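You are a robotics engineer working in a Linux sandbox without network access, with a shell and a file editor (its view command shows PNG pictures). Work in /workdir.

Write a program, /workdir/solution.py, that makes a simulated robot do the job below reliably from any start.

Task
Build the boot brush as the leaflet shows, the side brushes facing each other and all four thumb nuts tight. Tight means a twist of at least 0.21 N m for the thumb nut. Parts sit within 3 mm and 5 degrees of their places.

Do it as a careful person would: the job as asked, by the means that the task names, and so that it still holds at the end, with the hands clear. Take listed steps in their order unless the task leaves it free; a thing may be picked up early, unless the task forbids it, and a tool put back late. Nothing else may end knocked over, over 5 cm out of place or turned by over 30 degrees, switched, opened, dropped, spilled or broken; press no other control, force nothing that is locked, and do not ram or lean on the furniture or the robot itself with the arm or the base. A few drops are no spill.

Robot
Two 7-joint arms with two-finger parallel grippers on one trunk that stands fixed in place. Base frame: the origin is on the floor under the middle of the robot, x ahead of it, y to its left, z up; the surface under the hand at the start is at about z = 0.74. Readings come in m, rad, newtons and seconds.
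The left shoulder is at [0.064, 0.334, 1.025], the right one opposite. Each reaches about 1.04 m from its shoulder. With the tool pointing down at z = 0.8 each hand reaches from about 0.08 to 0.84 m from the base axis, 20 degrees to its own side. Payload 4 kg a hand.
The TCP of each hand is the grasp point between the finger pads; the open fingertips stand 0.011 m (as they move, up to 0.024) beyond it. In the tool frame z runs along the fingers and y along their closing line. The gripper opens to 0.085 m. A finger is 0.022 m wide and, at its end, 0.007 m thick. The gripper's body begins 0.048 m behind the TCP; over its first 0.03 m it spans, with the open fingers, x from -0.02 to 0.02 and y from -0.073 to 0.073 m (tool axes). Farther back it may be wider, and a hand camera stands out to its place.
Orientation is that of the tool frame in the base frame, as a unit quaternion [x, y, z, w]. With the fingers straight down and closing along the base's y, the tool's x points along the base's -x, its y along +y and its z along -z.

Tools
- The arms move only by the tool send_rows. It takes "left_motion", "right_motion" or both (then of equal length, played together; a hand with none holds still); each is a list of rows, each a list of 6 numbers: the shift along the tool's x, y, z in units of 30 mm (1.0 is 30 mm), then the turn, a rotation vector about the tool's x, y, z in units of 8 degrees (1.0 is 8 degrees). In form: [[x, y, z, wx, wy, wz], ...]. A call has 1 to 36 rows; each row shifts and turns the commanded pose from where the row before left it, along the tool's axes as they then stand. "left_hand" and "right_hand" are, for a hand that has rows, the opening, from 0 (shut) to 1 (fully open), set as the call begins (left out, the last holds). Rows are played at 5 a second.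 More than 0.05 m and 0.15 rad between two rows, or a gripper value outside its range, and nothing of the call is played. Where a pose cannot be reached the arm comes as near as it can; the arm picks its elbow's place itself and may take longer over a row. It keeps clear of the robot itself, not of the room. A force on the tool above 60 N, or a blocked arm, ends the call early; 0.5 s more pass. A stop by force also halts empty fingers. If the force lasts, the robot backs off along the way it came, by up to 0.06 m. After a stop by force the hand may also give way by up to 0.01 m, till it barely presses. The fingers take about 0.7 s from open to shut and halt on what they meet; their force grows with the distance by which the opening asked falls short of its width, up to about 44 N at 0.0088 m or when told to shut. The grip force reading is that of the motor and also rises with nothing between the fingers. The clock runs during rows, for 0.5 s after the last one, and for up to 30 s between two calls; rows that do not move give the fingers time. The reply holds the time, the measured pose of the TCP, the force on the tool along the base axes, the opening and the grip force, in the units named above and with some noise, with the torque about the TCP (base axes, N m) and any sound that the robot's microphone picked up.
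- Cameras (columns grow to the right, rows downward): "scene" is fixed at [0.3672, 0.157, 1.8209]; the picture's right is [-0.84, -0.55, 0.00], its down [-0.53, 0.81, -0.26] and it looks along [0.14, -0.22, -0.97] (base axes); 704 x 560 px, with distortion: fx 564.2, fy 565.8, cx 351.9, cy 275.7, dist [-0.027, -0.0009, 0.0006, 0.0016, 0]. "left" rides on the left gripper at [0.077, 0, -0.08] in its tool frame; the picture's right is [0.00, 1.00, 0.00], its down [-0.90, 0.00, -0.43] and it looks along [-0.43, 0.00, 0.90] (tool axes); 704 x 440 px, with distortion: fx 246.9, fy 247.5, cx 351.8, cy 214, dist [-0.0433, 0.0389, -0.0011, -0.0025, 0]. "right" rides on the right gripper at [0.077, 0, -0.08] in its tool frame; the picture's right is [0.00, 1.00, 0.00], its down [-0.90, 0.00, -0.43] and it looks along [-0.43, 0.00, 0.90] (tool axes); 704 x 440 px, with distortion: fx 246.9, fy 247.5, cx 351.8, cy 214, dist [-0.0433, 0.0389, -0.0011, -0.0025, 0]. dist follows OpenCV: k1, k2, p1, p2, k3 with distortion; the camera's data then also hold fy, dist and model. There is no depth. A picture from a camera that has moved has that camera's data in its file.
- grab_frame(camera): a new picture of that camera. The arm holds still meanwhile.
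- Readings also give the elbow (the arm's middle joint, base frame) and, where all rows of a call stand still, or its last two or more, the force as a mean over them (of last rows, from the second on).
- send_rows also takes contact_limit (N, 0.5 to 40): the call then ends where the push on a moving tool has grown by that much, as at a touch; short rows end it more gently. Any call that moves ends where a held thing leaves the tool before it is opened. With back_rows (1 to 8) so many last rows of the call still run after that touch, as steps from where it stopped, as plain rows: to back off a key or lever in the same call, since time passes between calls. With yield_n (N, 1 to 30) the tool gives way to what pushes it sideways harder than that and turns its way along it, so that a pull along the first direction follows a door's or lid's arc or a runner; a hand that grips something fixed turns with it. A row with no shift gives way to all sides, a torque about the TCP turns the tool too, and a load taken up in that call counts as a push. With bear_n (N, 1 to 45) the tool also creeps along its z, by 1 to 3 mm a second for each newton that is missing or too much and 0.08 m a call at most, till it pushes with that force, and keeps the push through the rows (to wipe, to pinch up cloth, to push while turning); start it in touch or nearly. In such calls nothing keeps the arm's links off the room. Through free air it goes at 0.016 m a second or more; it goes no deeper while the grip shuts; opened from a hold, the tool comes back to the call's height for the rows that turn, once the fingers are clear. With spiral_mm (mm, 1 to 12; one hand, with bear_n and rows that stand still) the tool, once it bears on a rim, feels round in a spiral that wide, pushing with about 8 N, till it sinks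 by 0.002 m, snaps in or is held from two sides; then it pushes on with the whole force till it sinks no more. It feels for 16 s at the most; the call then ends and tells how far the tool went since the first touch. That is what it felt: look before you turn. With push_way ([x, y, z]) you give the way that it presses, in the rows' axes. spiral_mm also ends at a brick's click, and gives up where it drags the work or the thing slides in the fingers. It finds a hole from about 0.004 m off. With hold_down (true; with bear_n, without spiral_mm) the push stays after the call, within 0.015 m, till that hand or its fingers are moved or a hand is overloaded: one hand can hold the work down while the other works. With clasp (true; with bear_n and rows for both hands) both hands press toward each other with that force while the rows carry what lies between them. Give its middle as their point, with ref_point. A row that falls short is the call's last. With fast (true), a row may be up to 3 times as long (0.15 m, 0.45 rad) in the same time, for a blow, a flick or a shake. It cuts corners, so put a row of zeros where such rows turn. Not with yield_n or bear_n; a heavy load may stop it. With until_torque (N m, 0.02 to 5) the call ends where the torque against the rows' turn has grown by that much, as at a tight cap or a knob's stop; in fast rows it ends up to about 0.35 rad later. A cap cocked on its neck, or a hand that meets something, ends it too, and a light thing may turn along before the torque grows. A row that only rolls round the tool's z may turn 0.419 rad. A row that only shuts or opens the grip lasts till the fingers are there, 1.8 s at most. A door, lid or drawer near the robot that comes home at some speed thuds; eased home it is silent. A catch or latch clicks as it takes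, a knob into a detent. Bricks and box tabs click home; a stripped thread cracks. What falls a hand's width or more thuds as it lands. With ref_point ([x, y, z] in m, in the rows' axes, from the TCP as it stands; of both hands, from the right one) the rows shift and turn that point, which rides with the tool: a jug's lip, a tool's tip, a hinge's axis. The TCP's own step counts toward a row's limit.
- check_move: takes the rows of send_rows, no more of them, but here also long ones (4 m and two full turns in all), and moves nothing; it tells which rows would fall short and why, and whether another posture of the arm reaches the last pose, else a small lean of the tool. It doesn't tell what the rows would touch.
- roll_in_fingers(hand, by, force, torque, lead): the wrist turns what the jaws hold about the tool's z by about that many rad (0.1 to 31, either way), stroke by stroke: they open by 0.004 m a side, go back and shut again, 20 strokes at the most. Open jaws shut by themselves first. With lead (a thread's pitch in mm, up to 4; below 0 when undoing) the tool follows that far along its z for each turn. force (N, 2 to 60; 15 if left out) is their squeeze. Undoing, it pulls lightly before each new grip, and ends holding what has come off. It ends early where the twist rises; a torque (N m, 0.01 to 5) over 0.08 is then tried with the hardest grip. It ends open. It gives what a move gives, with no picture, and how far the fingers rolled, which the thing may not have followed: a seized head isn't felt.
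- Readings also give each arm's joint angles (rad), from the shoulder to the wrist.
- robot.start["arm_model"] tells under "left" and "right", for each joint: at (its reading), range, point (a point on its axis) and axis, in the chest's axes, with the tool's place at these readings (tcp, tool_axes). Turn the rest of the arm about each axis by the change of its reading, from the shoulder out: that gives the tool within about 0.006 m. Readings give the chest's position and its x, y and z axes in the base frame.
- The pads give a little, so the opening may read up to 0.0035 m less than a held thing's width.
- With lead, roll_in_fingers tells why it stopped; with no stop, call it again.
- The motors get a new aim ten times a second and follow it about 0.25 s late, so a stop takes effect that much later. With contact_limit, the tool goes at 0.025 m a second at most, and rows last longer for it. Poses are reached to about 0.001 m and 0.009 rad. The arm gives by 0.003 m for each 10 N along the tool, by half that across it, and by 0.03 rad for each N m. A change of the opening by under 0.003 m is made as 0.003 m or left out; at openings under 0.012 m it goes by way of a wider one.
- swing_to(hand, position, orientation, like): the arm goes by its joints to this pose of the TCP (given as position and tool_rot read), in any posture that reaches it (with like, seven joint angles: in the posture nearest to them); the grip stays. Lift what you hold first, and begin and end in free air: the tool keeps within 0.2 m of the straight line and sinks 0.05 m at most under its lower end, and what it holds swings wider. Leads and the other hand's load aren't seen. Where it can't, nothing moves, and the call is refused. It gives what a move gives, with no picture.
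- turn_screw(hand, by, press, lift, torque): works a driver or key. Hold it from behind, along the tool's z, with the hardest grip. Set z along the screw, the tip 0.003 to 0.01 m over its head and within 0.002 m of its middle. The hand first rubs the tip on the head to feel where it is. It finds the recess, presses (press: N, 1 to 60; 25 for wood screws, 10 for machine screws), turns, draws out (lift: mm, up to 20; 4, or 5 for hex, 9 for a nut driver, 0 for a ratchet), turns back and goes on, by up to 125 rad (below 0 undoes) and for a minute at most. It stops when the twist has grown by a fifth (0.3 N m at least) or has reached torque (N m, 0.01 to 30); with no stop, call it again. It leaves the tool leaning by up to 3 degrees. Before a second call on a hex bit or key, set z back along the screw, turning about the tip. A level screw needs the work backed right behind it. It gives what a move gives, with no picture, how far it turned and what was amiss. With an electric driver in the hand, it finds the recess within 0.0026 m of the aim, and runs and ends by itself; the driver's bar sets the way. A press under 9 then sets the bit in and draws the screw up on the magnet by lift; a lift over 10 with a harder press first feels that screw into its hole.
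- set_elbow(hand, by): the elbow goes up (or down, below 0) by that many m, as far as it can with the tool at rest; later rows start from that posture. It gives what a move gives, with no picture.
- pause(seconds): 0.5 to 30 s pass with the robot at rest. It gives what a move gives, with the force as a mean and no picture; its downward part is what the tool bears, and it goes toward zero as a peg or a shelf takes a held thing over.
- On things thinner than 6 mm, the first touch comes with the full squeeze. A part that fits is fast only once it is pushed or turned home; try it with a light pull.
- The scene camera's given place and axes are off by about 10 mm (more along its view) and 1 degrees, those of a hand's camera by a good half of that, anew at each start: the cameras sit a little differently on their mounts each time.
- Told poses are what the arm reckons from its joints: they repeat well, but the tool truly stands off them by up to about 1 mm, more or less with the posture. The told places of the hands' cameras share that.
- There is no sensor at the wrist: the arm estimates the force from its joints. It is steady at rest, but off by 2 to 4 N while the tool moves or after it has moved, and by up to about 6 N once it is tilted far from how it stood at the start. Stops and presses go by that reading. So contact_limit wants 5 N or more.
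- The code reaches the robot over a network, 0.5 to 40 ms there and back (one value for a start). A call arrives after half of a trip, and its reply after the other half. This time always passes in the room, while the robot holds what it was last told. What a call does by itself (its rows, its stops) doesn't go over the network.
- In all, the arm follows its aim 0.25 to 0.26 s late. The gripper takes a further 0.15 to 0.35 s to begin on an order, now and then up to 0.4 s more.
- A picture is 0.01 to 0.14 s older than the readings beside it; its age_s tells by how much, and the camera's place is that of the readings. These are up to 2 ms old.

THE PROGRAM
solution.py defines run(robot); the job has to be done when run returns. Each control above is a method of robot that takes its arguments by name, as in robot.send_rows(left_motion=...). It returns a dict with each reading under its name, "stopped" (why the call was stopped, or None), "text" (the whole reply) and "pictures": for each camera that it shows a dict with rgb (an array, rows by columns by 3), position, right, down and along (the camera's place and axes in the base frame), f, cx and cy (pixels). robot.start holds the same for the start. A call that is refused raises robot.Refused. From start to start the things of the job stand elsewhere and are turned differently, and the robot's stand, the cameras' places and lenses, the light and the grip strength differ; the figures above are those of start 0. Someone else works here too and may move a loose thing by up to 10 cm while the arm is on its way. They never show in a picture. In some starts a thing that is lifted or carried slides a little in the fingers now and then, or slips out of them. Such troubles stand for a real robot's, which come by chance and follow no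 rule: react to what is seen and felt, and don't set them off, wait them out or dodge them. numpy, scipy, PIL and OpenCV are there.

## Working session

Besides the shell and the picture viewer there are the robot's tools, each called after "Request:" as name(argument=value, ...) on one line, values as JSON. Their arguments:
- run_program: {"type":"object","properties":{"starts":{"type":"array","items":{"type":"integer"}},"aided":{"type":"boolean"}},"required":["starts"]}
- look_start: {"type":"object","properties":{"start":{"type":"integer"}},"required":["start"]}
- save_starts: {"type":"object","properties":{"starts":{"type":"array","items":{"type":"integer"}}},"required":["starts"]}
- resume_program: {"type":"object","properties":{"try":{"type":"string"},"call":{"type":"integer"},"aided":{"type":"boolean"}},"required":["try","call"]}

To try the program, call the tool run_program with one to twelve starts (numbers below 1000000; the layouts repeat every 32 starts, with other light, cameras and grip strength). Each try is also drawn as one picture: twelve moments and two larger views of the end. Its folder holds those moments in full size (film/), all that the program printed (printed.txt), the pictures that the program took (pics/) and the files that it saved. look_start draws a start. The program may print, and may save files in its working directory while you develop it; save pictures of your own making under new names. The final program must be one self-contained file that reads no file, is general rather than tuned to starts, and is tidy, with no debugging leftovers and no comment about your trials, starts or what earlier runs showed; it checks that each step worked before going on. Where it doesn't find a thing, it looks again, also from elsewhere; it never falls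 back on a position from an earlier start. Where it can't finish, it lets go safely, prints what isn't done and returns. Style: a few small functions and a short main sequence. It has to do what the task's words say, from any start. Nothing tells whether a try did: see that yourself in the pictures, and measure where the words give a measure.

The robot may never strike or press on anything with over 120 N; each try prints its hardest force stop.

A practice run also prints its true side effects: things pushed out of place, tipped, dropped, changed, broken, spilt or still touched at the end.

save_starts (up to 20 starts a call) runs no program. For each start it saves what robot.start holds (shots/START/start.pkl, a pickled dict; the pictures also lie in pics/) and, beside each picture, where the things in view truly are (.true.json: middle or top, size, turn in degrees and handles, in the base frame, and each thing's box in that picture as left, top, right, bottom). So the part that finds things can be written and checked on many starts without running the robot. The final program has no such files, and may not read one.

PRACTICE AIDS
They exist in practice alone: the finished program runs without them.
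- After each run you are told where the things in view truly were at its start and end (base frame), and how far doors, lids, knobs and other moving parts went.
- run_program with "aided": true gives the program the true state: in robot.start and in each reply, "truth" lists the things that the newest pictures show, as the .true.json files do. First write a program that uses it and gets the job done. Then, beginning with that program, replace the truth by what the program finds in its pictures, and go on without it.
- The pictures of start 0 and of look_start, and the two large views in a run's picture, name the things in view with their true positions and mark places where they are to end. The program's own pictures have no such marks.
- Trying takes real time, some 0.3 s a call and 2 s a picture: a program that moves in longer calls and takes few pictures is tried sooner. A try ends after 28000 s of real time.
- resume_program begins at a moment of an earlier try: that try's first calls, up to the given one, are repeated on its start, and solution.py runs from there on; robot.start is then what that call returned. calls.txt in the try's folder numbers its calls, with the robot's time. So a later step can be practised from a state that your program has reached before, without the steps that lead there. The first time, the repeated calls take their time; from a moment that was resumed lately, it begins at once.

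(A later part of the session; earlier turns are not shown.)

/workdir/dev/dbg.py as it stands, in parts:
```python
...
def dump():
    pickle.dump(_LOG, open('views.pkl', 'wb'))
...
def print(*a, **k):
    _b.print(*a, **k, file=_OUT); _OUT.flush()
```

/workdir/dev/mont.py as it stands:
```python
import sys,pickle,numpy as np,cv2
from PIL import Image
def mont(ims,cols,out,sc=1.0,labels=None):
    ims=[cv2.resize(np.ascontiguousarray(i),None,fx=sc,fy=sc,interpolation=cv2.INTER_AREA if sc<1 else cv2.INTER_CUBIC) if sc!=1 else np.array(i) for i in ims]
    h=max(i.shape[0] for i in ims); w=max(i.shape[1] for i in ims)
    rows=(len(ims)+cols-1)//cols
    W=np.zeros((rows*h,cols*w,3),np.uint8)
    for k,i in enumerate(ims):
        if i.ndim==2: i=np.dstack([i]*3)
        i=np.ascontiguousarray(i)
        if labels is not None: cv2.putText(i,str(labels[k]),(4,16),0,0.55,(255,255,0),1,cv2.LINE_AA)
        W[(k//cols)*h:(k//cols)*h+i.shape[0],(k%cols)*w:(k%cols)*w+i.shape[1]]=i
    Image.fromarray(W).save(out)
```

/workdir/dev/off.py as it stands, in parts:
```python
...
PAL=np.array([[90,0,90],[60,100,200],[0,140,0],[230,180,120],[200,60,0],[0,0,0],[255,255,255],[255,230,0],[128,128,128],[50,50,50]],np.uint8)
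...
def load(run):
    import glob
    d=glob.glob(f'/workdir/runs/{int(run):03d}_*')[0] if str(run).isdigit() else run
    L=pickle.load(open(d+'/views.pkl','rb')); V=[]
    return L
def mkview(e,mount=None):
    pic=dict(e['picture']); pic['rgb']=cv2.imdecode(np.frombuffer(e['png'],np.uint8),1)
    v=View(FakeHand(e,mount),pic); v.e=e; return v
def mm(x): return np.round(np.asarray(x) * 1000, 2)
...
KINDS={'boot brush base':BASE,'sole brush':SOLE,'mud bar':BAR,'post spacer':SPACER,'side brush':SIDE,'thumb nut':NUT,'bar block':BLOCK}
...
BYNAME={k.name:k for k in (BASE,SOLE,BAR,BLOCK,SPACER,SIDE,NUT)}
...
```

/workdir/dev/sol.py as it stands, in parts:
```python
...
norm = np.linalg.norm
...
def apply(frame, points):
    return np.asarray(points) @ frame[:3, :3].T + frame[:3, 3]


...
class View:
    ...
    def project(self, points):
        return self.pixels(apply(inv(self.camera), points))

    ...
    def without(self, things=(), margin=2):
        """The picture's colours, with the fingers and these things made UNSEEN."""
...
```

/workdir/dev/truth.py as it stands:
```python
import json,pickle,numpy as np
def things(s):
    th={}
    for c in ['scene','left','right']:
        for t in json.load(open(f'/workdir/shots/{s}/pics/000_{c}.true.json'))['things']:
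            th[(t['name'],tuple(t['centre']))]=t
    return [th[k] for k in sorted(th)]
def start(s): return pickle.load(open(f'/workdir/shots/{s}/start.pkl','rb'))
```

View /tmp/a.png

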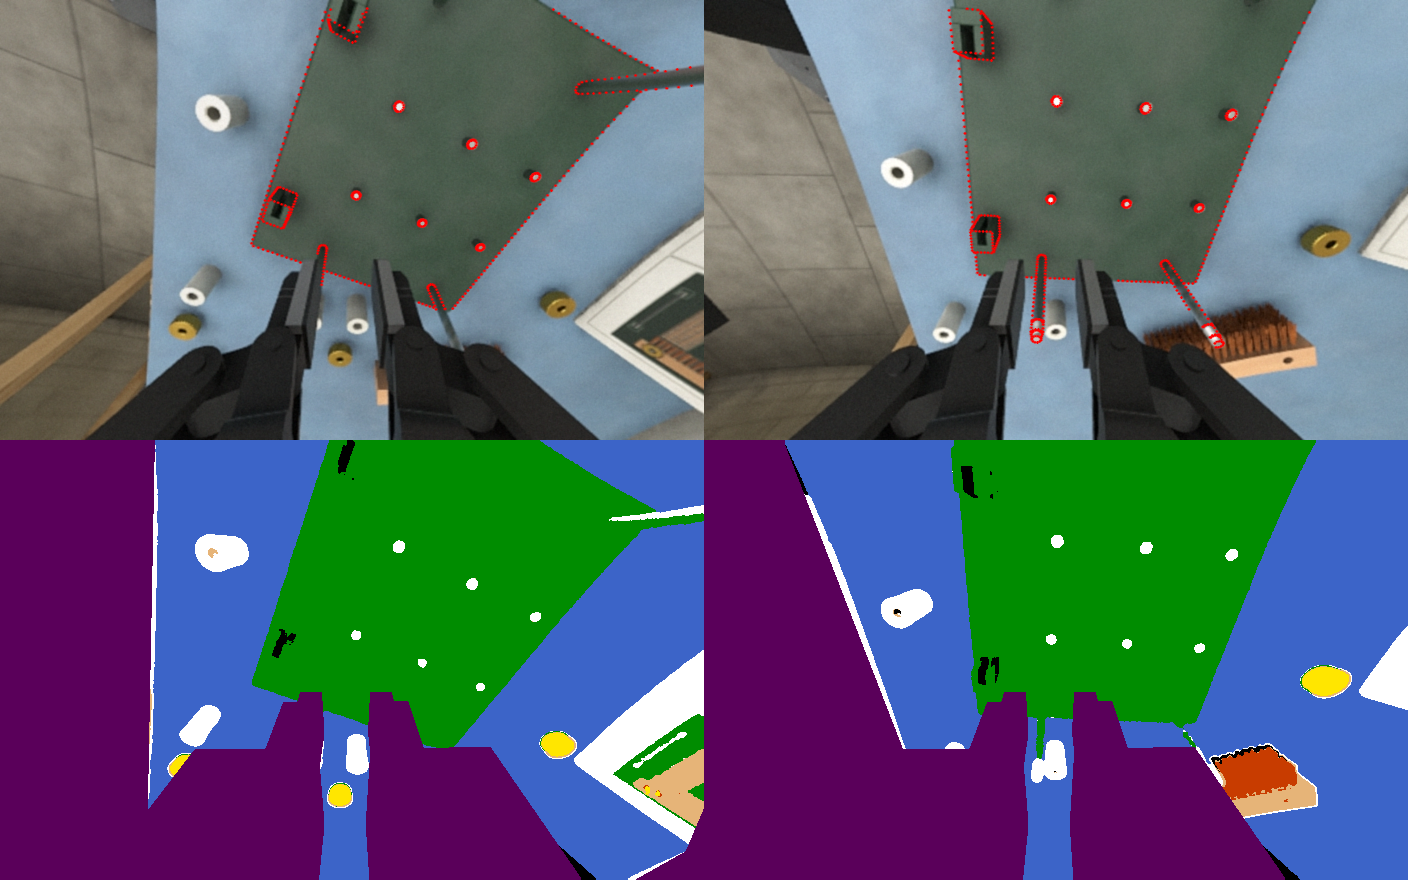

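```bash
cd /workdir; for s in 225 227 249; do echo "#### $s"; grep -B7 "^Setback.*slipped" runs/023_start$s/log.txt | cut -c1-200; done; for r in 021_start201 021_start204 021_start208 022_start212 022_start218 022_start220 022_start221 022_start222; do echo "#### $r"; grep -B3 -m1 "STOP.*held" runs/$r/log.txt | cut -c1-200; done
```

```text
#### 225
    #140 t323 l 2  p[559.8 137.4 846.8] w4.2 F[10.4  0.1  0. ]     
    #141 t324 l 18 {'contact_limit': 16} p[561.  137.7 841.5] w4.2 F[ 2.5  0.3 -3.8] STOP stopped in row 5 (left hand): the force on the too    
  press_down [v40 cpu0.0] above 34.8
    #143 t344 l 5 {'bear_n': 12, 'spiral_mm': 4} p[568.1 138.2 821.9] w4.2 F[-1.7 -4.8  6. ]     
    #144 t346 l 10 {'contact_limit': 16} p[567.9 137.9 821.8] w4.2 F[ 0.9 -0.3 -1.3] STOP stopped in row 5 (left hand): the force on the too    
  press_down [v40 cpu0.0] above 15.3
    #146 t348 l 9  p[569.1 138.8 904.9] w0.0 F[ 0.7  1.1 -0.5] STOP stopped in row 4 (left hand): the held thing left     
Setback: the mud bar slipped out of the fingers.
--
    #275 t632 r 8 {'right_hand': 0.541} p[ 469.5 -367.8  817.4] w46.0 F[-0.7  0.4  0.5]     
  observe [v81 cpu0.1] 6
  approach [v81 cpu0.7] right thumb nut at [ 469.7  -367.66  740.  ] h0.00 s0.00 lean 0 off [ 0.  -0.  28.4] seating False goal [ 460. -140.  740.] h30.00 s0.00 cost 0.00 no truth
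    #277 t634 r 3  p[ 470.4 -367.9  819. ] w46.0 F[-1.1  0.6  0.7]     
    #278 t636 r 3 {'contact_limit': 10} p[ 468.8 -367.2  767.9] w46.0 F[-0.7  0.7  1.8]     
    #279 t638 r 5 {'right_hand': 0.0} p[ 469.3 -367.2  768.2] w28.9 F[-1.4  0.3  1.3]     
    #280 t640 r 21  p[ 469.1 -367.8  855.9] w0.0 F[-1.2  1.1  0.6] STOP stopped in row 4 (right hand): the held thing left    
Setback: the thumb nut slipped out of the fingers
#### 227
    #163 t364 r 3 {'right_hand': 0.541} p[ 570.9 -525.2  818.6] w46.3 F[-0.5  0.5  0.4]     
  observe [v52 cpu0.1] 9
  approach [v52 cpu0.7] right thumb nut at [ 570.93 -525.02  740.  ] h0.00 s0.00 lean 0 off [-0.   0.  28.4] seating True goal [ 550.59 -149.52  828.7 ] h-164.78 s0.00 cost 0.00 true-est [ 0.07  0.02 
    #165 t365 r 2  p[ 570.8 -525.2  818.6] w46.3 F[0.2 0.  0.3]     
    #166 t368 r 3 {'contact_limit': 10} p[ 570.1 -524.9  767.7] w46.3 F[ 0.7 -0.5 -0.1]     
    #167 t370 r 5 {'right_hand': 0.0} p[ 570.2 -525.   768. ] w30.0 F[ 0.7 -0.4 -0.1]     
    #168 t372 r 11  p[ 565.6 -438.5  884.2] w0.0 F[-0.2 -2.7  0.8] STOP stopped in row 11 (right hand): the held thing lef    
Setback: the thumb nut slipped out of the fingers
--
    #245 t514 r 3 {'right_hand': 0.541} p[ 549.6 -432.4  817.9] w46.3 F[-0.5 -1.6  0. ]     
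  observe [v80 cpu0.1] 8
  approach [v80 cpu0.7] right thumb nut at [ 550.15 -432.54  740.  ] h0.00 s0.00 lean 0 off [ 0.  -0.  28.4] seating True goal [549.81  50.48 828.7 ] h30.22 s0.00 cost 0.01 no truth
    #247 t515 r 2  p[ 550.4 -433.2  818.2] w46.3 F[-0.1 -1.6 -0.2]     
    #248 t518 r 3 {'contact_limit': 10} p[ 549.7 -431.4  768.2] w46.3 F[ 0.  -1.9  2. ]     
    #249 t520 r 5 {'right_hand': 0.0} p[ 550.4 -431.9  768.8] w28.8 F[ 0.6 -2.   0.2]     
    #250 t521 r 33  p[ 549.5 -432.7  845.1] w0.0 F[ 1.7 -0.7  0. ] STOP stopped in row 4 (right hand): the held thing left    
Setback: the thumb nut slipped out of the fingers
#### 249
    #89 t191 l 6 {'left_hand': 0.612} p[805.7 331.4 817.7] w52.4 F[ 0.7 -0.5  1. ]     
  observe [v29 cpu0.1] 12
  approach [v29 cpu0.6] left sole brush at [808.14 326.22 740.  ] h118.04 s0.00 lean 15 off [ 4.34  0.   28.81] seating False goal [ 460. -200.  740.] h120.00 s0.00 cost 0.35 true-est [ 0.86 -0.22 -0.
    #91 t192 l 2  p[806.4 330.1 820.3] w52.4 F[ 0.9 -0.4  1.2]     
    #92 t195 l 3 {'contact_limit': 10} p[805.1 329.8 768.5] w52.4 F[0.2 0.3 1.5]     
    #93 t197 l 5 {'left_hand': 0.0} p[805.1 329.8 768.5] w35.9 F[0.1 0.2 1.6]     
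    #94 t200 l 36  p[ 761.9  307.  1005.7] w19.2 F[0.7 0.4 0.3] STOP stopped in row 12 (left hand): the held thing left    
Setback: the sole brush slipped out of the fingers.
--
    #160 t342 r 3 {'right_hand': 0.541} p[ 596.8 -351.6  818.1] w46.4 F[-0.7  1.2 -1.5]     
  observe [v51 cpu0.1] 10
  approach [v51 cpu0.8] right thumb nut at [ 597.52 -351.6   740.  ] h0.00 s0.00 lean 0 off [-0.   0.  28.4] seating True goal [499.81 -49.86 828.7 ] h-149.91 s0.00 cost 0.01 true-est [-0.52  0.6  -0.
    #162 t343 r 2  p[ 597.7 -351.3  818. ] w46.4 F[ 0.   2.1 -1.7]     
    #163 t345 r 3 {'contact_limit': 10} p[ 597.  -352.3  768.1] w46.4 F[-0.3  1.6 -1.7]     
    #164 t348 r 5 {'right_hand': 0.0} p[ 597.2 -351.7  769.1] w29.6 F[ 0.   2.1 -1.8]     
    #165 t349 r 24  p[ 597.4 -351.6  855.7] w0.0 F[ 0.6  0.7 -1.8] STOP stopped in row 4 (right hand): the held thing left    
Setback: the thumb nut slipped out of the fingers
#### 021_start201
    #55 t115 l 2  p[617.    0.5 792.2] w36.0 F[ 2.4 -2.5  3.9]    
    #56 t116 l 8 {'contact_limit': 22} p[617.6   0.4 791.4] w36.0 F[ 0.1 -1.4  2.2] STOP row 6 (left hand): contact
  press_home [v22 cpu0.0] above 13.4
    #57 t122 l 5 {'bear_n': 12, 'spiral_mm': 3} p[617.2   3.9 780. ] w36.0 F[ 0.3 -1.4  1.8] STOP row 5 (left hand): it sank and bears again, or is held from two sides
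#### 021_start204
    #48 t108 l 2  p[548.2 100.4 792.6] w36.0 F[1.1 5.9 1.4]    
    #49 t110 l 7 {'contact_limit': 22} p[548.7  99.  787.2] w36.0 F[0.  1.4 1. ] STOP row 6 (left hand): contact
  press_home [v19 cpu0.0] above 7.6
    #50 t123 l 5 {'bear_n': 12, 'spiral_mm': 3} p[547.4  98.9 786.7] w36.0 F[0.9 0.9 0. ] STOP row 5 (left hand): it sank and bears again, or is held from two sides
#### 021_start208
    #110 t203 l 2  p[661.8 221.4 849.4] w20.0 F[ 0.2 -2.9  0.4]    
    #111 t206 l 3 {'contact_limit': 10} p[661.9 220.7 798.9] w20.0 F[ 1.  -1.2  1.7]    
    #112 t208 l 5 {'left_hand': 0.0} p[661.7 220.8 798.9] w4.1 F[-0.4 -0.7  0.7]    
    #113 t210 l 14  p[592.2  14.  906.5] w0.0 F[ 1.6 -2.4 -0.7] STOP row 10 (left hand): the held thing left the tool
#### 022_start212
#### 022_start218
    #81 t163 l 2  p[552.3 303.5 816.6] w52.0 F[ 0.7 -0.3 -1.1]    
    #82 t165 l 3 {'contact_limit': 10} p[552.2 304.3 767. ] w52.0 F[-0.4  0.   1.7]    
    #83 t167 l 5 {'left_hand': 0.0} p[552.3 304.2 767.4] w36.0 F[-0.6 -0.2  1.8]    
    #84 t170 l 15  p[583.3  79.  882.1] w11.2 F[0.6 0.  0.6] STOP stopped in row 12 (left hand): the held thing left   
#### 022_start220
    #40 t97 l 2  p[483.8 293.  817. ] w52.4 F[-0.4 -0.5  0.3]    
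    #41 t100 l 3 {'contact_limit': 10} p[484.2 293.4 766.8] w52.4 F[-0.6 -0.9 -1.2]    
    #42 t102 l 5 {'left_hand': 0.0} p[484.3 293.3 767. ] w36.1 F[ 0.2 -0.5 -0.7]    
    #43 t103 l 26  p[489.9 284.8 883.1] w5.7 F[-0.9  0.2 -1.6] STOP stopped in row 4 (left hand): the held thing left    
#### 022_start221
    #64 t134 r 2  p[481.8 208.5 816.3] w52.4 F[0.6 0.2 2. ]    
    #65 t137 r 3 {'contact_limit': 10} p[482.5 207.6 767. ] w52.4 F[-0.5 -0.4  0.9]    
    #66 t139 r 5 {'right_hand': 0.0} p[482.3 207.6 767.2] w36.1 F[-0.5 -0.1  1. ]    
    #67 t140 r 14  p[484.  127.6 883.2] w0.0 F[ 0.6 -2.1 -0.3] STOP stopped in row 6 (right hand): the held thing left   
#### 022_start222
    #249 t661 r 2  p[ 466.4 -319.7  818.4] w47.2 F[-0.2  0.9  0. ]    
    #250 t664 r 3 {'contact_limit': 10} p[ 464.8 -320.8  768.2] w47.2 F[-0.3 -0.1  0.7]    
    #251 t666 r 5 {'right_hand': 0.0} p[ 465.4 -320.3  768.2] w30.0 F[-0.1 -0.6  0.2]    
    #252 t668 r 15  p[ 478.7 -119.9  894.7] w0.0 F[ 0.1 -2.5  0.5] STOP stopped in row 10 (right hand): the held thing lef   
```

```bash
cd /workdir; cat runs/023_start225/printed.txt | head; ls runs/023_start225 runs/023_start225/film; grep -h "roll_in" runs/022_start215/log.txt runs/022_start223/log.txt | cut -c1-330
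```

```text
runs/023_start225:
calls.txt
film
film.png
log.txt
pics
printed.txt
solution.py
views.pkl

runs/023_start225/film:
00_0s.png
01_23s.png
02_61s.png
03_100s.png
04_126s.png
05_163s.png
06_194s.png
07_264s.png
08_365s.png
09_456s.png
10_577s.png
11_702s.png
    #251 t580 r roll_in_fingers {'hand': 'right', 'by': 31, 'torque': 0.35, 'lead': 1.25} p[503.9 -47.8 862.9] w44.5 F[-1.4  0.   2. ]   16.057 
    #252 t652 r roll_in_fingers {'hand': 'right', 'by': 31, 'torque': 0.35, 'lead': 1.25} p[503.3 -48.2 860.5] w44.5 F[0.7 0.7 2.4]   15.708 
    #253 t701 r roll_in_fingers {'hand': 'right', 'by': 31, 'torque': 0.35, 'lead': 1.25} p[503.7 -48.2 859.7] w44.5 F[-0.8 -0.3  2.6] STOP the twist at the wrist rose to the torque asked fo  6.301 
    #271 t789 r roll_in_fingers {'hand': 'right', 'by': 31, 'torque': 0.35, 'lead': 1.25} p[491.9 151.6 861.1] w44.5 F[-0.8 -0.4  2.9]   15.533 
    #272 t848 r roll_in_fingers {'hand': 'right', 'by': 31, 'torque': 0.35, 'lead': 1.25} p[491.6 151.7 859.4] w44.5 F[0.7 0.6 2.6]   12.566 
    #273 t911 r roll_in_fingers {'hand': 'right', 'by': 31, 'torque': 0.35, 'lead': 1.25} p[492.3 151.7 858.9] w44.5 F[-0.9 -1.8  1.8] STOP the twist at the wrist rose to the torque asked fo  9.652 
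    #291 t997 r roll_in_fingers {'hand': 'right', 'by': 31, 'torque': 0.35, 'lead': 1.25} p[623.5 -40.7 862.2] w44.5 F[-1.7  0.3  3.6]   15.708 
    #292 t1070 r roll_in_fingers {'hand': 'right', 'by': 31, 'torque': 0.35, 'lead': 1.25} p[623.5 -41.  858.5] w44.5 F[-2.  -0.1  1.5]   15.708 
    #293 t1120 r roll_in_fingers {'hand': 'right', 'by': 31, 'torque': 0.35, 'lead': 1.25} p[623.4 -41.2 857.5] w44.5 F[-1.3 -1.5  2.5] STOP the twist at the wrist rose to the torque asked fo  6.51 
    #323 t1234 l roll_in_fingers {'hand': 'left', 'by': 31, 'torque': 0.35, 'lead': 1.25} p[610.1 159.6 862.1] w44.5 F[ 0.   0.3 -1.2]   15.359 
    #324 t1294 l roll_in_fingers {'hand': 'left', 'by': 31, 'torque': 0.35, 'lead': 1.25} p[610.1 159.3 859.8] w44.5 F[ 1.  -0.3  0. ]   12.566 
    #325 t1358 l roll_in_fingers {'hand': 'left', 'by': 31, 'torque': 0.35, 'lead': 1.25} p[611.  158.3 858.1] w44.5 F[ 0.2  0.8 -0.4] STOP the twist at the wrist rose to the torque asked fo  9.652 
    #253 t504 r roll_in_fingers {'hand': 'right', 'by': 31, 'torque': 0.35, 'lead': 1.25} p[559.5 133.6 862.5] w44.6 F[ 0.7  0.2 -0.9]   15.184 
    #254 t564 r roll_in_fingers {'hand': 'right', 'by': 31, 'torque': 0.35, 'lead': 1.25} p[558.7 132.6 860.1] w44.6 F[ 2.   1.  -0.9]   12.566 
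    #255 t628 r roll_in_fingers {'hand': 'right', 'by': 31, 'torque': 0.35, 'lead': 1.25} p[558.6 132.6 858.6] w43.6 F[ 1.6  0.5 -1.1] STOP the twist at the wrist rose to the torque asked fo  10.088 
    #273 t718 r roll_in_fingers {'hand': 'right', 'by': 31, 'torque': 0.35, 'lead': 1.25} p[560.  -67.2 861.1] w44.9 F[-0.1  0.4  0.4]   15.882 
    #274 t778 r roll_in_fingers {'hand': 'right', 'by': 31, 'torque': 0.35, 'lead': 1.25} p[559.7 -67.3 859.1] w44.9 F[ 1.2  0.  -0.7]   12.566 
    #275 t840 r roll_in_fingers {'hand': 'right', 'by': 31, 'torque': 0.35, 'lead': 1.25} p[560.9 -67.4 857.3] w44.6 F[ 0.  -1.1 -0.6] STOP the twist at the wrist rose to the torque asked fo  9.652 
    #293 t931 r roll_in_fingers {'hand': 'right', 'by': 31, 'torque': 0.35, 'lead': 1.25} p[438.7 132.4 862.5] w44.9 F[ 2.2 -0.6 -1.3]   15.184 
    #294 t991 r roll_in_fingers {'hand': 'right', 'by': 31, 'torque': 0.35, 'lead': 1.25} p[438.8 132.  860.7] w44.6 F[ 1.8  0.  -0.4]   12.566 
    #295 t1056 r roll_in_fingers {'hand': 'right', 'by': 31, 'torque': 0.35, 'lead': 1.25} p[438.7 132.3 858.4] w44.6 F[ 0.8  0.7 -0.9] STOP the twist at the wrist rose to the torque asked fo  10.088 
    #325 t1174 l roll_in_fingers {'hand': 'left', 'by': 31, 'torque': 0.35, 'lead': 1.25} p[439.7 -67.1 860.3] w45.2 F[-2.9 -0.7  1.4]   15.708 
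    #326 t1235 l roll_in_fingers {'hand': 'left', 'by': 31, 'torque': 0.35, 'lead': 1.25} p[439.7 -66.7 858.1] w45.2 F[-1.4 -0.8  0. ]   12.566 
    #327 t1302 l roll_in_fingers {'hand': 'left', 'by': 31, 'torque': 0.35, 'lead': 1.25} p[439.8 -66.7 856.5] w44.9 F[-1.8 -0.6  0. ]   10.612 
    #328 t1314 l roll_in_fingers {'hand': 'left', 'by': 31, 'torque': 0.35, 'lead': 1.25} p[440.7 -66.2 856.7] w44.9 F[-3.  -2.1  0.9] STOP the twist at the wrist rose to the torque asked fo  0.192 
```

```bash
cd /workdir/dev; cat > t44.py <<'E'
from off import *
import glob
cases=[]
for d in sorted(glob.glob('/workdir/runs/02[23]_*')):
    L=pickle.load(open(d+'/views.pkl','rb'))
    groups={}
    for e in L:
        if 'fall' in e: groups.setdefault(e['fall']['n'],[]).append(e)
    prev=None
    for n,es in groups.items():
        f=es[0]['fall']
        cases.append(dict(name=d[-3:]+'_'+str(n),es=es,fall=f))
        name={'spacer':'post spacer'}.get(f['kind'],f['kind'])
        known=[apply(p,BYNAME[k].middle) for k,p in f['loose']]+[apply(f['base']@p,BYNAME[k].middle) for k,p in f['fitted']]
        ts={}
        for e in es:
            for t in e['truth']:
                if t['name'] in KINDS and t['name'] not in('boot brush base','bar block') and all(norm(np.array(t['centre'])-k)>.008 for k in known): ts[tuple(t['centre'])]=t
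        cases[-1]['strays']=list(ts.values())
        print(cases[-1]['name'],f['kind'],mm(f['pose'][:3,3]).round(),len(es),[(t['name'][:6],t['centre'],t['tilt']) for t in ts.values() if t['name']==name])
pickle.dump(cases,open('/tmp/falls.pkl','wb'))
E
python3 t44.py | cut -c1-230
```

```text
212_37 mud bar [452. -17. 764.] 7 [('mud ba', [0.449, -0.016, 0.777], 0)]
221_26 sole brush [484. 128. 856.] 7 [('sole b', [0.487, 0.207, 0.759], 0)]
222_80 thumb nut [ 478. -120.  866.] 7 [('thumb ', [0.474, -0.173, 0.748], 0)]
225_41 mud bar [577. 139. 844.] 6 [('mud ba', [0.561, 0.137, 0.791], 12)]
225_49 spacer [770.  59. 857.] 2 [('post s', [0.781, 0.038, 0.751], 90)]
225_53 side brush [540. 138. 858.] 7 [('side b', [0.504, 0.084, 0.816], 15)]
225_62 thumb nut [492.  46. 854.] 7 []
225_71 spacer [ 518. -224.  856.] 3 []
225_76 side brush [ 632. -141.  857.] 4 []
225_82 thumb nut [ 469. -368.  827.] 4 []
225_88 spacer [747. -89. 925.] 1 []
227_33 mud bar [673.  78. 849.] 5 [('mud ba', [0.649, 0.067, 0.808], 23)]
227_40 spacer [ 543. -198.  856.] 4 [('post s', [0.547, -0.172, 0.771], 0)]
227_46 side brush [ 614. -173.  856.] 5 [('side b', [0.663, 0.127, 0.76], 1), ('side b', [0.607, -0.125, 0.781], 90)]
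227_53 thumb nut [ 565. -439.  856.] 6 []
227_61 spacer [ 520. -308.  856.] 3 []
227_81 thumb nut [ 549. -433.  817.] 3 []
230_61 side brush [ 545. -307.  856.] 3 [('side b', [0.566, -0.226, 0.804], 129)]
230_66 thumb nut [ 478. -332.  855.] 4 [('thumb ', [0.482, -0.301, 0.748], 0)]
230_72 side brush [652.  -7. 901.] 7 [('side b', [0.644, 0.022, 0.767], 90), ('side b', [0.566, -0.226, 0.804], 129)]
230_81 thumb nut [ 628. -219.  893.] 4 [('thumb ', [0.629, -0.177, 0.797], 122)]
230_87 thumb nut [ 605. -281.  856.] 5 []
230_94 thumb nut [678. -85. 852.] 4 []
231_35 mud bar [486. -56. 854.] 7 [('mud ba', [0.479, -0.081, 0.773], 36)]
231_44 spacer [ 502. -201.  855.] 7 [('post s', [0.502, -0.201, 0.771], 0)]
231_53 side brush [574.  16. 857.] 7 [('side b', [0.565, -0.038, 0.821], 90)]
231_62 thumb nut [ 501. -202.  857.] 7 [('thumb ', [0.502, -0.201, 0.845], 0)]
231_71 spacer [ 463. -219.  856.] 7 [('post s', [0.502, -0.201, 0.771], 0), ('post s', [0.47, -0.202, 0.771], 0)]
231_80 side brush [563. -92. 856.] 7 [('side b', [0.566, -0.026, 0.819], 82), ('side b', [0.554, -0.091, 0.813], 6)]
231_89 thumb nut [ 504. -176.  855.] 7 [('thumb ', [0.504, -0.149, 0.802], 0), ('thumb ', [0.502, -0.201, 0.845], 0)]
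232_73 side brush [622. -97. 857.] 7 [('side b', [0.606, -0.053, 0.817], 69)]
232_82 thumb nut [589. 202. 859.] 4 [('thumb ', [0.594, 0.168, 0.748], 0)]
232_88 thumb nut [ 682. -334.  856.] 4 [('thumb ', [0.675, -0.313, 0.748], 0), ('thumb ', [0.594, 0.168, 0.748], 0)]
232_94 thumb nut [555. -12. 856.] 7 [('thumb ', [0.545, 0.007, 0.801], 0), ('thumb ', [0.594, 0.168, 0.748], 0)]
232_103 thumb nut [ 581. -141.  856.] 6 [('thumb ', [1.011, 0.088, 0.015], 90), ('thumb ', [0.545, 0.007, 0.801], 0), ('thumb ', [0.594, 0.168, 0.748], 0), ('thumb ', [1.035, 0.124, 0.015], 90)]
239_69 thumb nut [ 641. -191.  855.] 4 [('thumb ', [0.584, -0.119, 0.776], 91)]
239_75 thumb nut [ 452. -403.  857.] 4 [('thumb ', [0.452, -0.391, 0.748], 0), ('thumb ', [0.584, -0.119, 0.776], 91)]
239_81 thumb nut [680. -61. 853.] 5 [('thumb ', [0.584, -0.119, 0.777], 91), ('thumb ', [0.679, -0.061, 0.845], 0)]
239_88 thumb nut [ 467. -230.  855.] 7 [('thumb ', [0.472, -0.217, 0.748], 0), ('thumb ', [0.584, -0.119, 0.777], 91), ('thumb ', [0.679, -0.061, 0.845], 0)]
245_51 spacer [ 573. -332.  856.] 3 [('post s', [0.603, -0.33, 0.751], 90)]
245_56 side brush [ 530. -190.  857.] 4 [('side b', [0.582, -0.194, 0.779], 85)]
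245_62 thumb nut [ 438. -479.  856.] 3 [('thumb ', [0.443, -0.452, 0.748], 0)]
245_67 spacer [ 641. -154.  856.] 5 [('post s', [0.603, -0.33, 0.751], 90), ('post s', [0.64, -0.14, 0.771], 0)]
245_74 side brush [751.  49. 949.] 1 [('side b', [0.726, 0.044, 0.76], 6), ('side b', [0.582, -0.194, 0.779], 85)]
245_77 thumb nut [498. -53. 856.] 7 [('thumb ', [0.5, -0.043, 0.801], 0)]
245_86 thumb nut [ 611. -165.  855.] 4 [('thumb ', [0.667, -0.182, 0.755], 90), ('thumb ', [0.5, -0.043, 0.801], 0)]
246_28 sole brush [514. 126. 857.] 7 [('sole b', [0.51, 0.033, 0.777], 114)]
246_37 mud bar [680.  97. 888.] 6 [('mud ba', [0.684, 0.048, 0.75], 93)]
246_45 spacer [ 559. -116.  857.] 7 [('post s', [0.588, 0.036, 0.765], 90)]
246_54 side brush [560. 148. 858.] 7 [('side b', [0.566, 0.122, 0.766], 13)]
246_63 thumb nut [ 546. -166.  856.] 7 [('thumb ', [0.587, -0.149, 0.755], 146)]
246_72 spacer [ 474. -250.  857.] 3 [('post s', [0.435, -0.189, 0.751], 90), ('post s', [0.588, 0.036, 0.765], 90)]
246_77 side brush [ 545. -153.  860.] 6 [('side b', [0.566, 0.122, 0.766], 13), ('side b', [0.583, -0.208, 0.76], 6)]
249_30 sole brush [764. 304. 977.] 3 [('sole b', [0.762, 0.344, 0.759], 0)]
249_35 spacer [ 445. -257.  856.] 6 [('post s', [0.355, -0.064, 0.751], 90)]
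249_43 side brush [ 553. -121.  859.] 7 [('side b', [0.611, -0.105, 0.76], 6)]
249_52 thumb nut [ 597. -352.  827.] 5 [('thumb ', [0.601, -0.371, 0.755], 90)]
249_74 side brush [560. 150. 852.] 7 [('side b', [0.56, 0.135, 0.774], 1)]
249_83 thumb nut [412.  56. 857.] 7 [('thumb ', [0.601, -0.371, 0.755], 90), ('thumb ', [0.141, 0.087, 0.054], 0)]
249_92 spacer [621. -51. 852.] 7 [('post s', [0.355, -0.064, 0.751], 90), ('post s', [0.62, -0.05, 0.771], 0)]
251_50 spacer [655. -64. 856.] 4 []
251_56 side brush [616. 226. 859.] 3 []
251_61 thumb nut [547. -50. 853.] 7 []
251_70 spacer [707.  67. 859.] 4 []
251_76 side brush [648. -56. 860.] 6 [('side b', [0.634, 0.25, 0.767], 90), ('side b', [0.651, -0.126, 0.776], 93)]
251_84 thumb nut [ 582. -204.  857.] 4 [('thumb ', [0.546, -0.05, 0.845], 0), ('thumb ', [0.579, -0.173, 0.748], 0)]
251_90 thumb nut [ 502. -211.  856.] 6 []
253_28 sole brush [597. -87. 857.] 7 [('sole b', [0.591, -0.106, 0.778], 19)]
253_37 mud bar [676. 113. 849.] 4 [('mud ba', [0.673, 0.07, 0.742], 90)]
253_43 spacer [ 466. -201.  852.] 7 [('post s', [0.466, -0.201, 0.771], 0)]
253_52 side brush [ 574. -345.  859.] 3 [('side b', [0.563, -0.301, 0.767], 90)]
253_57 thumb nut [ 455. -346.  856.] 5 [('thumb ', [0.428, -0.407, 0.748], 0)]
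253_64 spacer [ 619. -134.  856.] 7 [('post s', [0.703, -0.178, 0.751], 90), ('post s', [0.466, -0.201, 0.771], 0), ('post s', [0.25, -0.372, 0.011], 90)]
253_73 side brush [561. -16. 851.] 7 [('side b', [0.545, -0.039, 0.806], 90), ('side b', [0.563, -0.301, 0.767], 90)]
```

```bash
cd /workdir/dev; cat > t45.py <<'E'
from off import *
C={c['name']:c for c in pickle.load(open('/tmp/falls.pkl','rb'))}
rows=[]
for n in sys.argv[1:]:
    c=C[n]; f=c['fall']; name={'spacer':'post spacer'}.get(f['kind'],f['kind'])
    ts=[t for t in c['strays'] if t['name']==name]
    p=min((np.array(t['centre']) for t in ts),key=lambda q:norm(q[:2]-f['pose'][:2,3])) if ts else np.r_[f['pose'][:2,3],.75]
    ims=[]
    for e in c['es'][:4]:
        v=mkview(e); q=v.project(p[None])[0]; M=np.float32([[1,0,110-q[0]],[0,1,110-q[1]]])
        ims+= [cv2.warpAffine(v.rgb.astype(np.uint8),M,(220,220)),cv2.warpAffine(PAL[v.without()],M,(220,220),flags=cv2.INTER_NEAREST)]
    ims+=[np.zeros((220,220,3),np.uint8)]*(8-len(ims))
    r=np.hstack(ims); cv2.putText(r,n,(2,14),0,.5,(255,0,0),1); rows.append(r)
cv2.imwrite('/tmp/a.png',np.vstack(rows)[...,::-1])
E
python3 t45.py 225_41 227_33 231_35 246_37 253_37 212_37
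```

```text
(no output)
```

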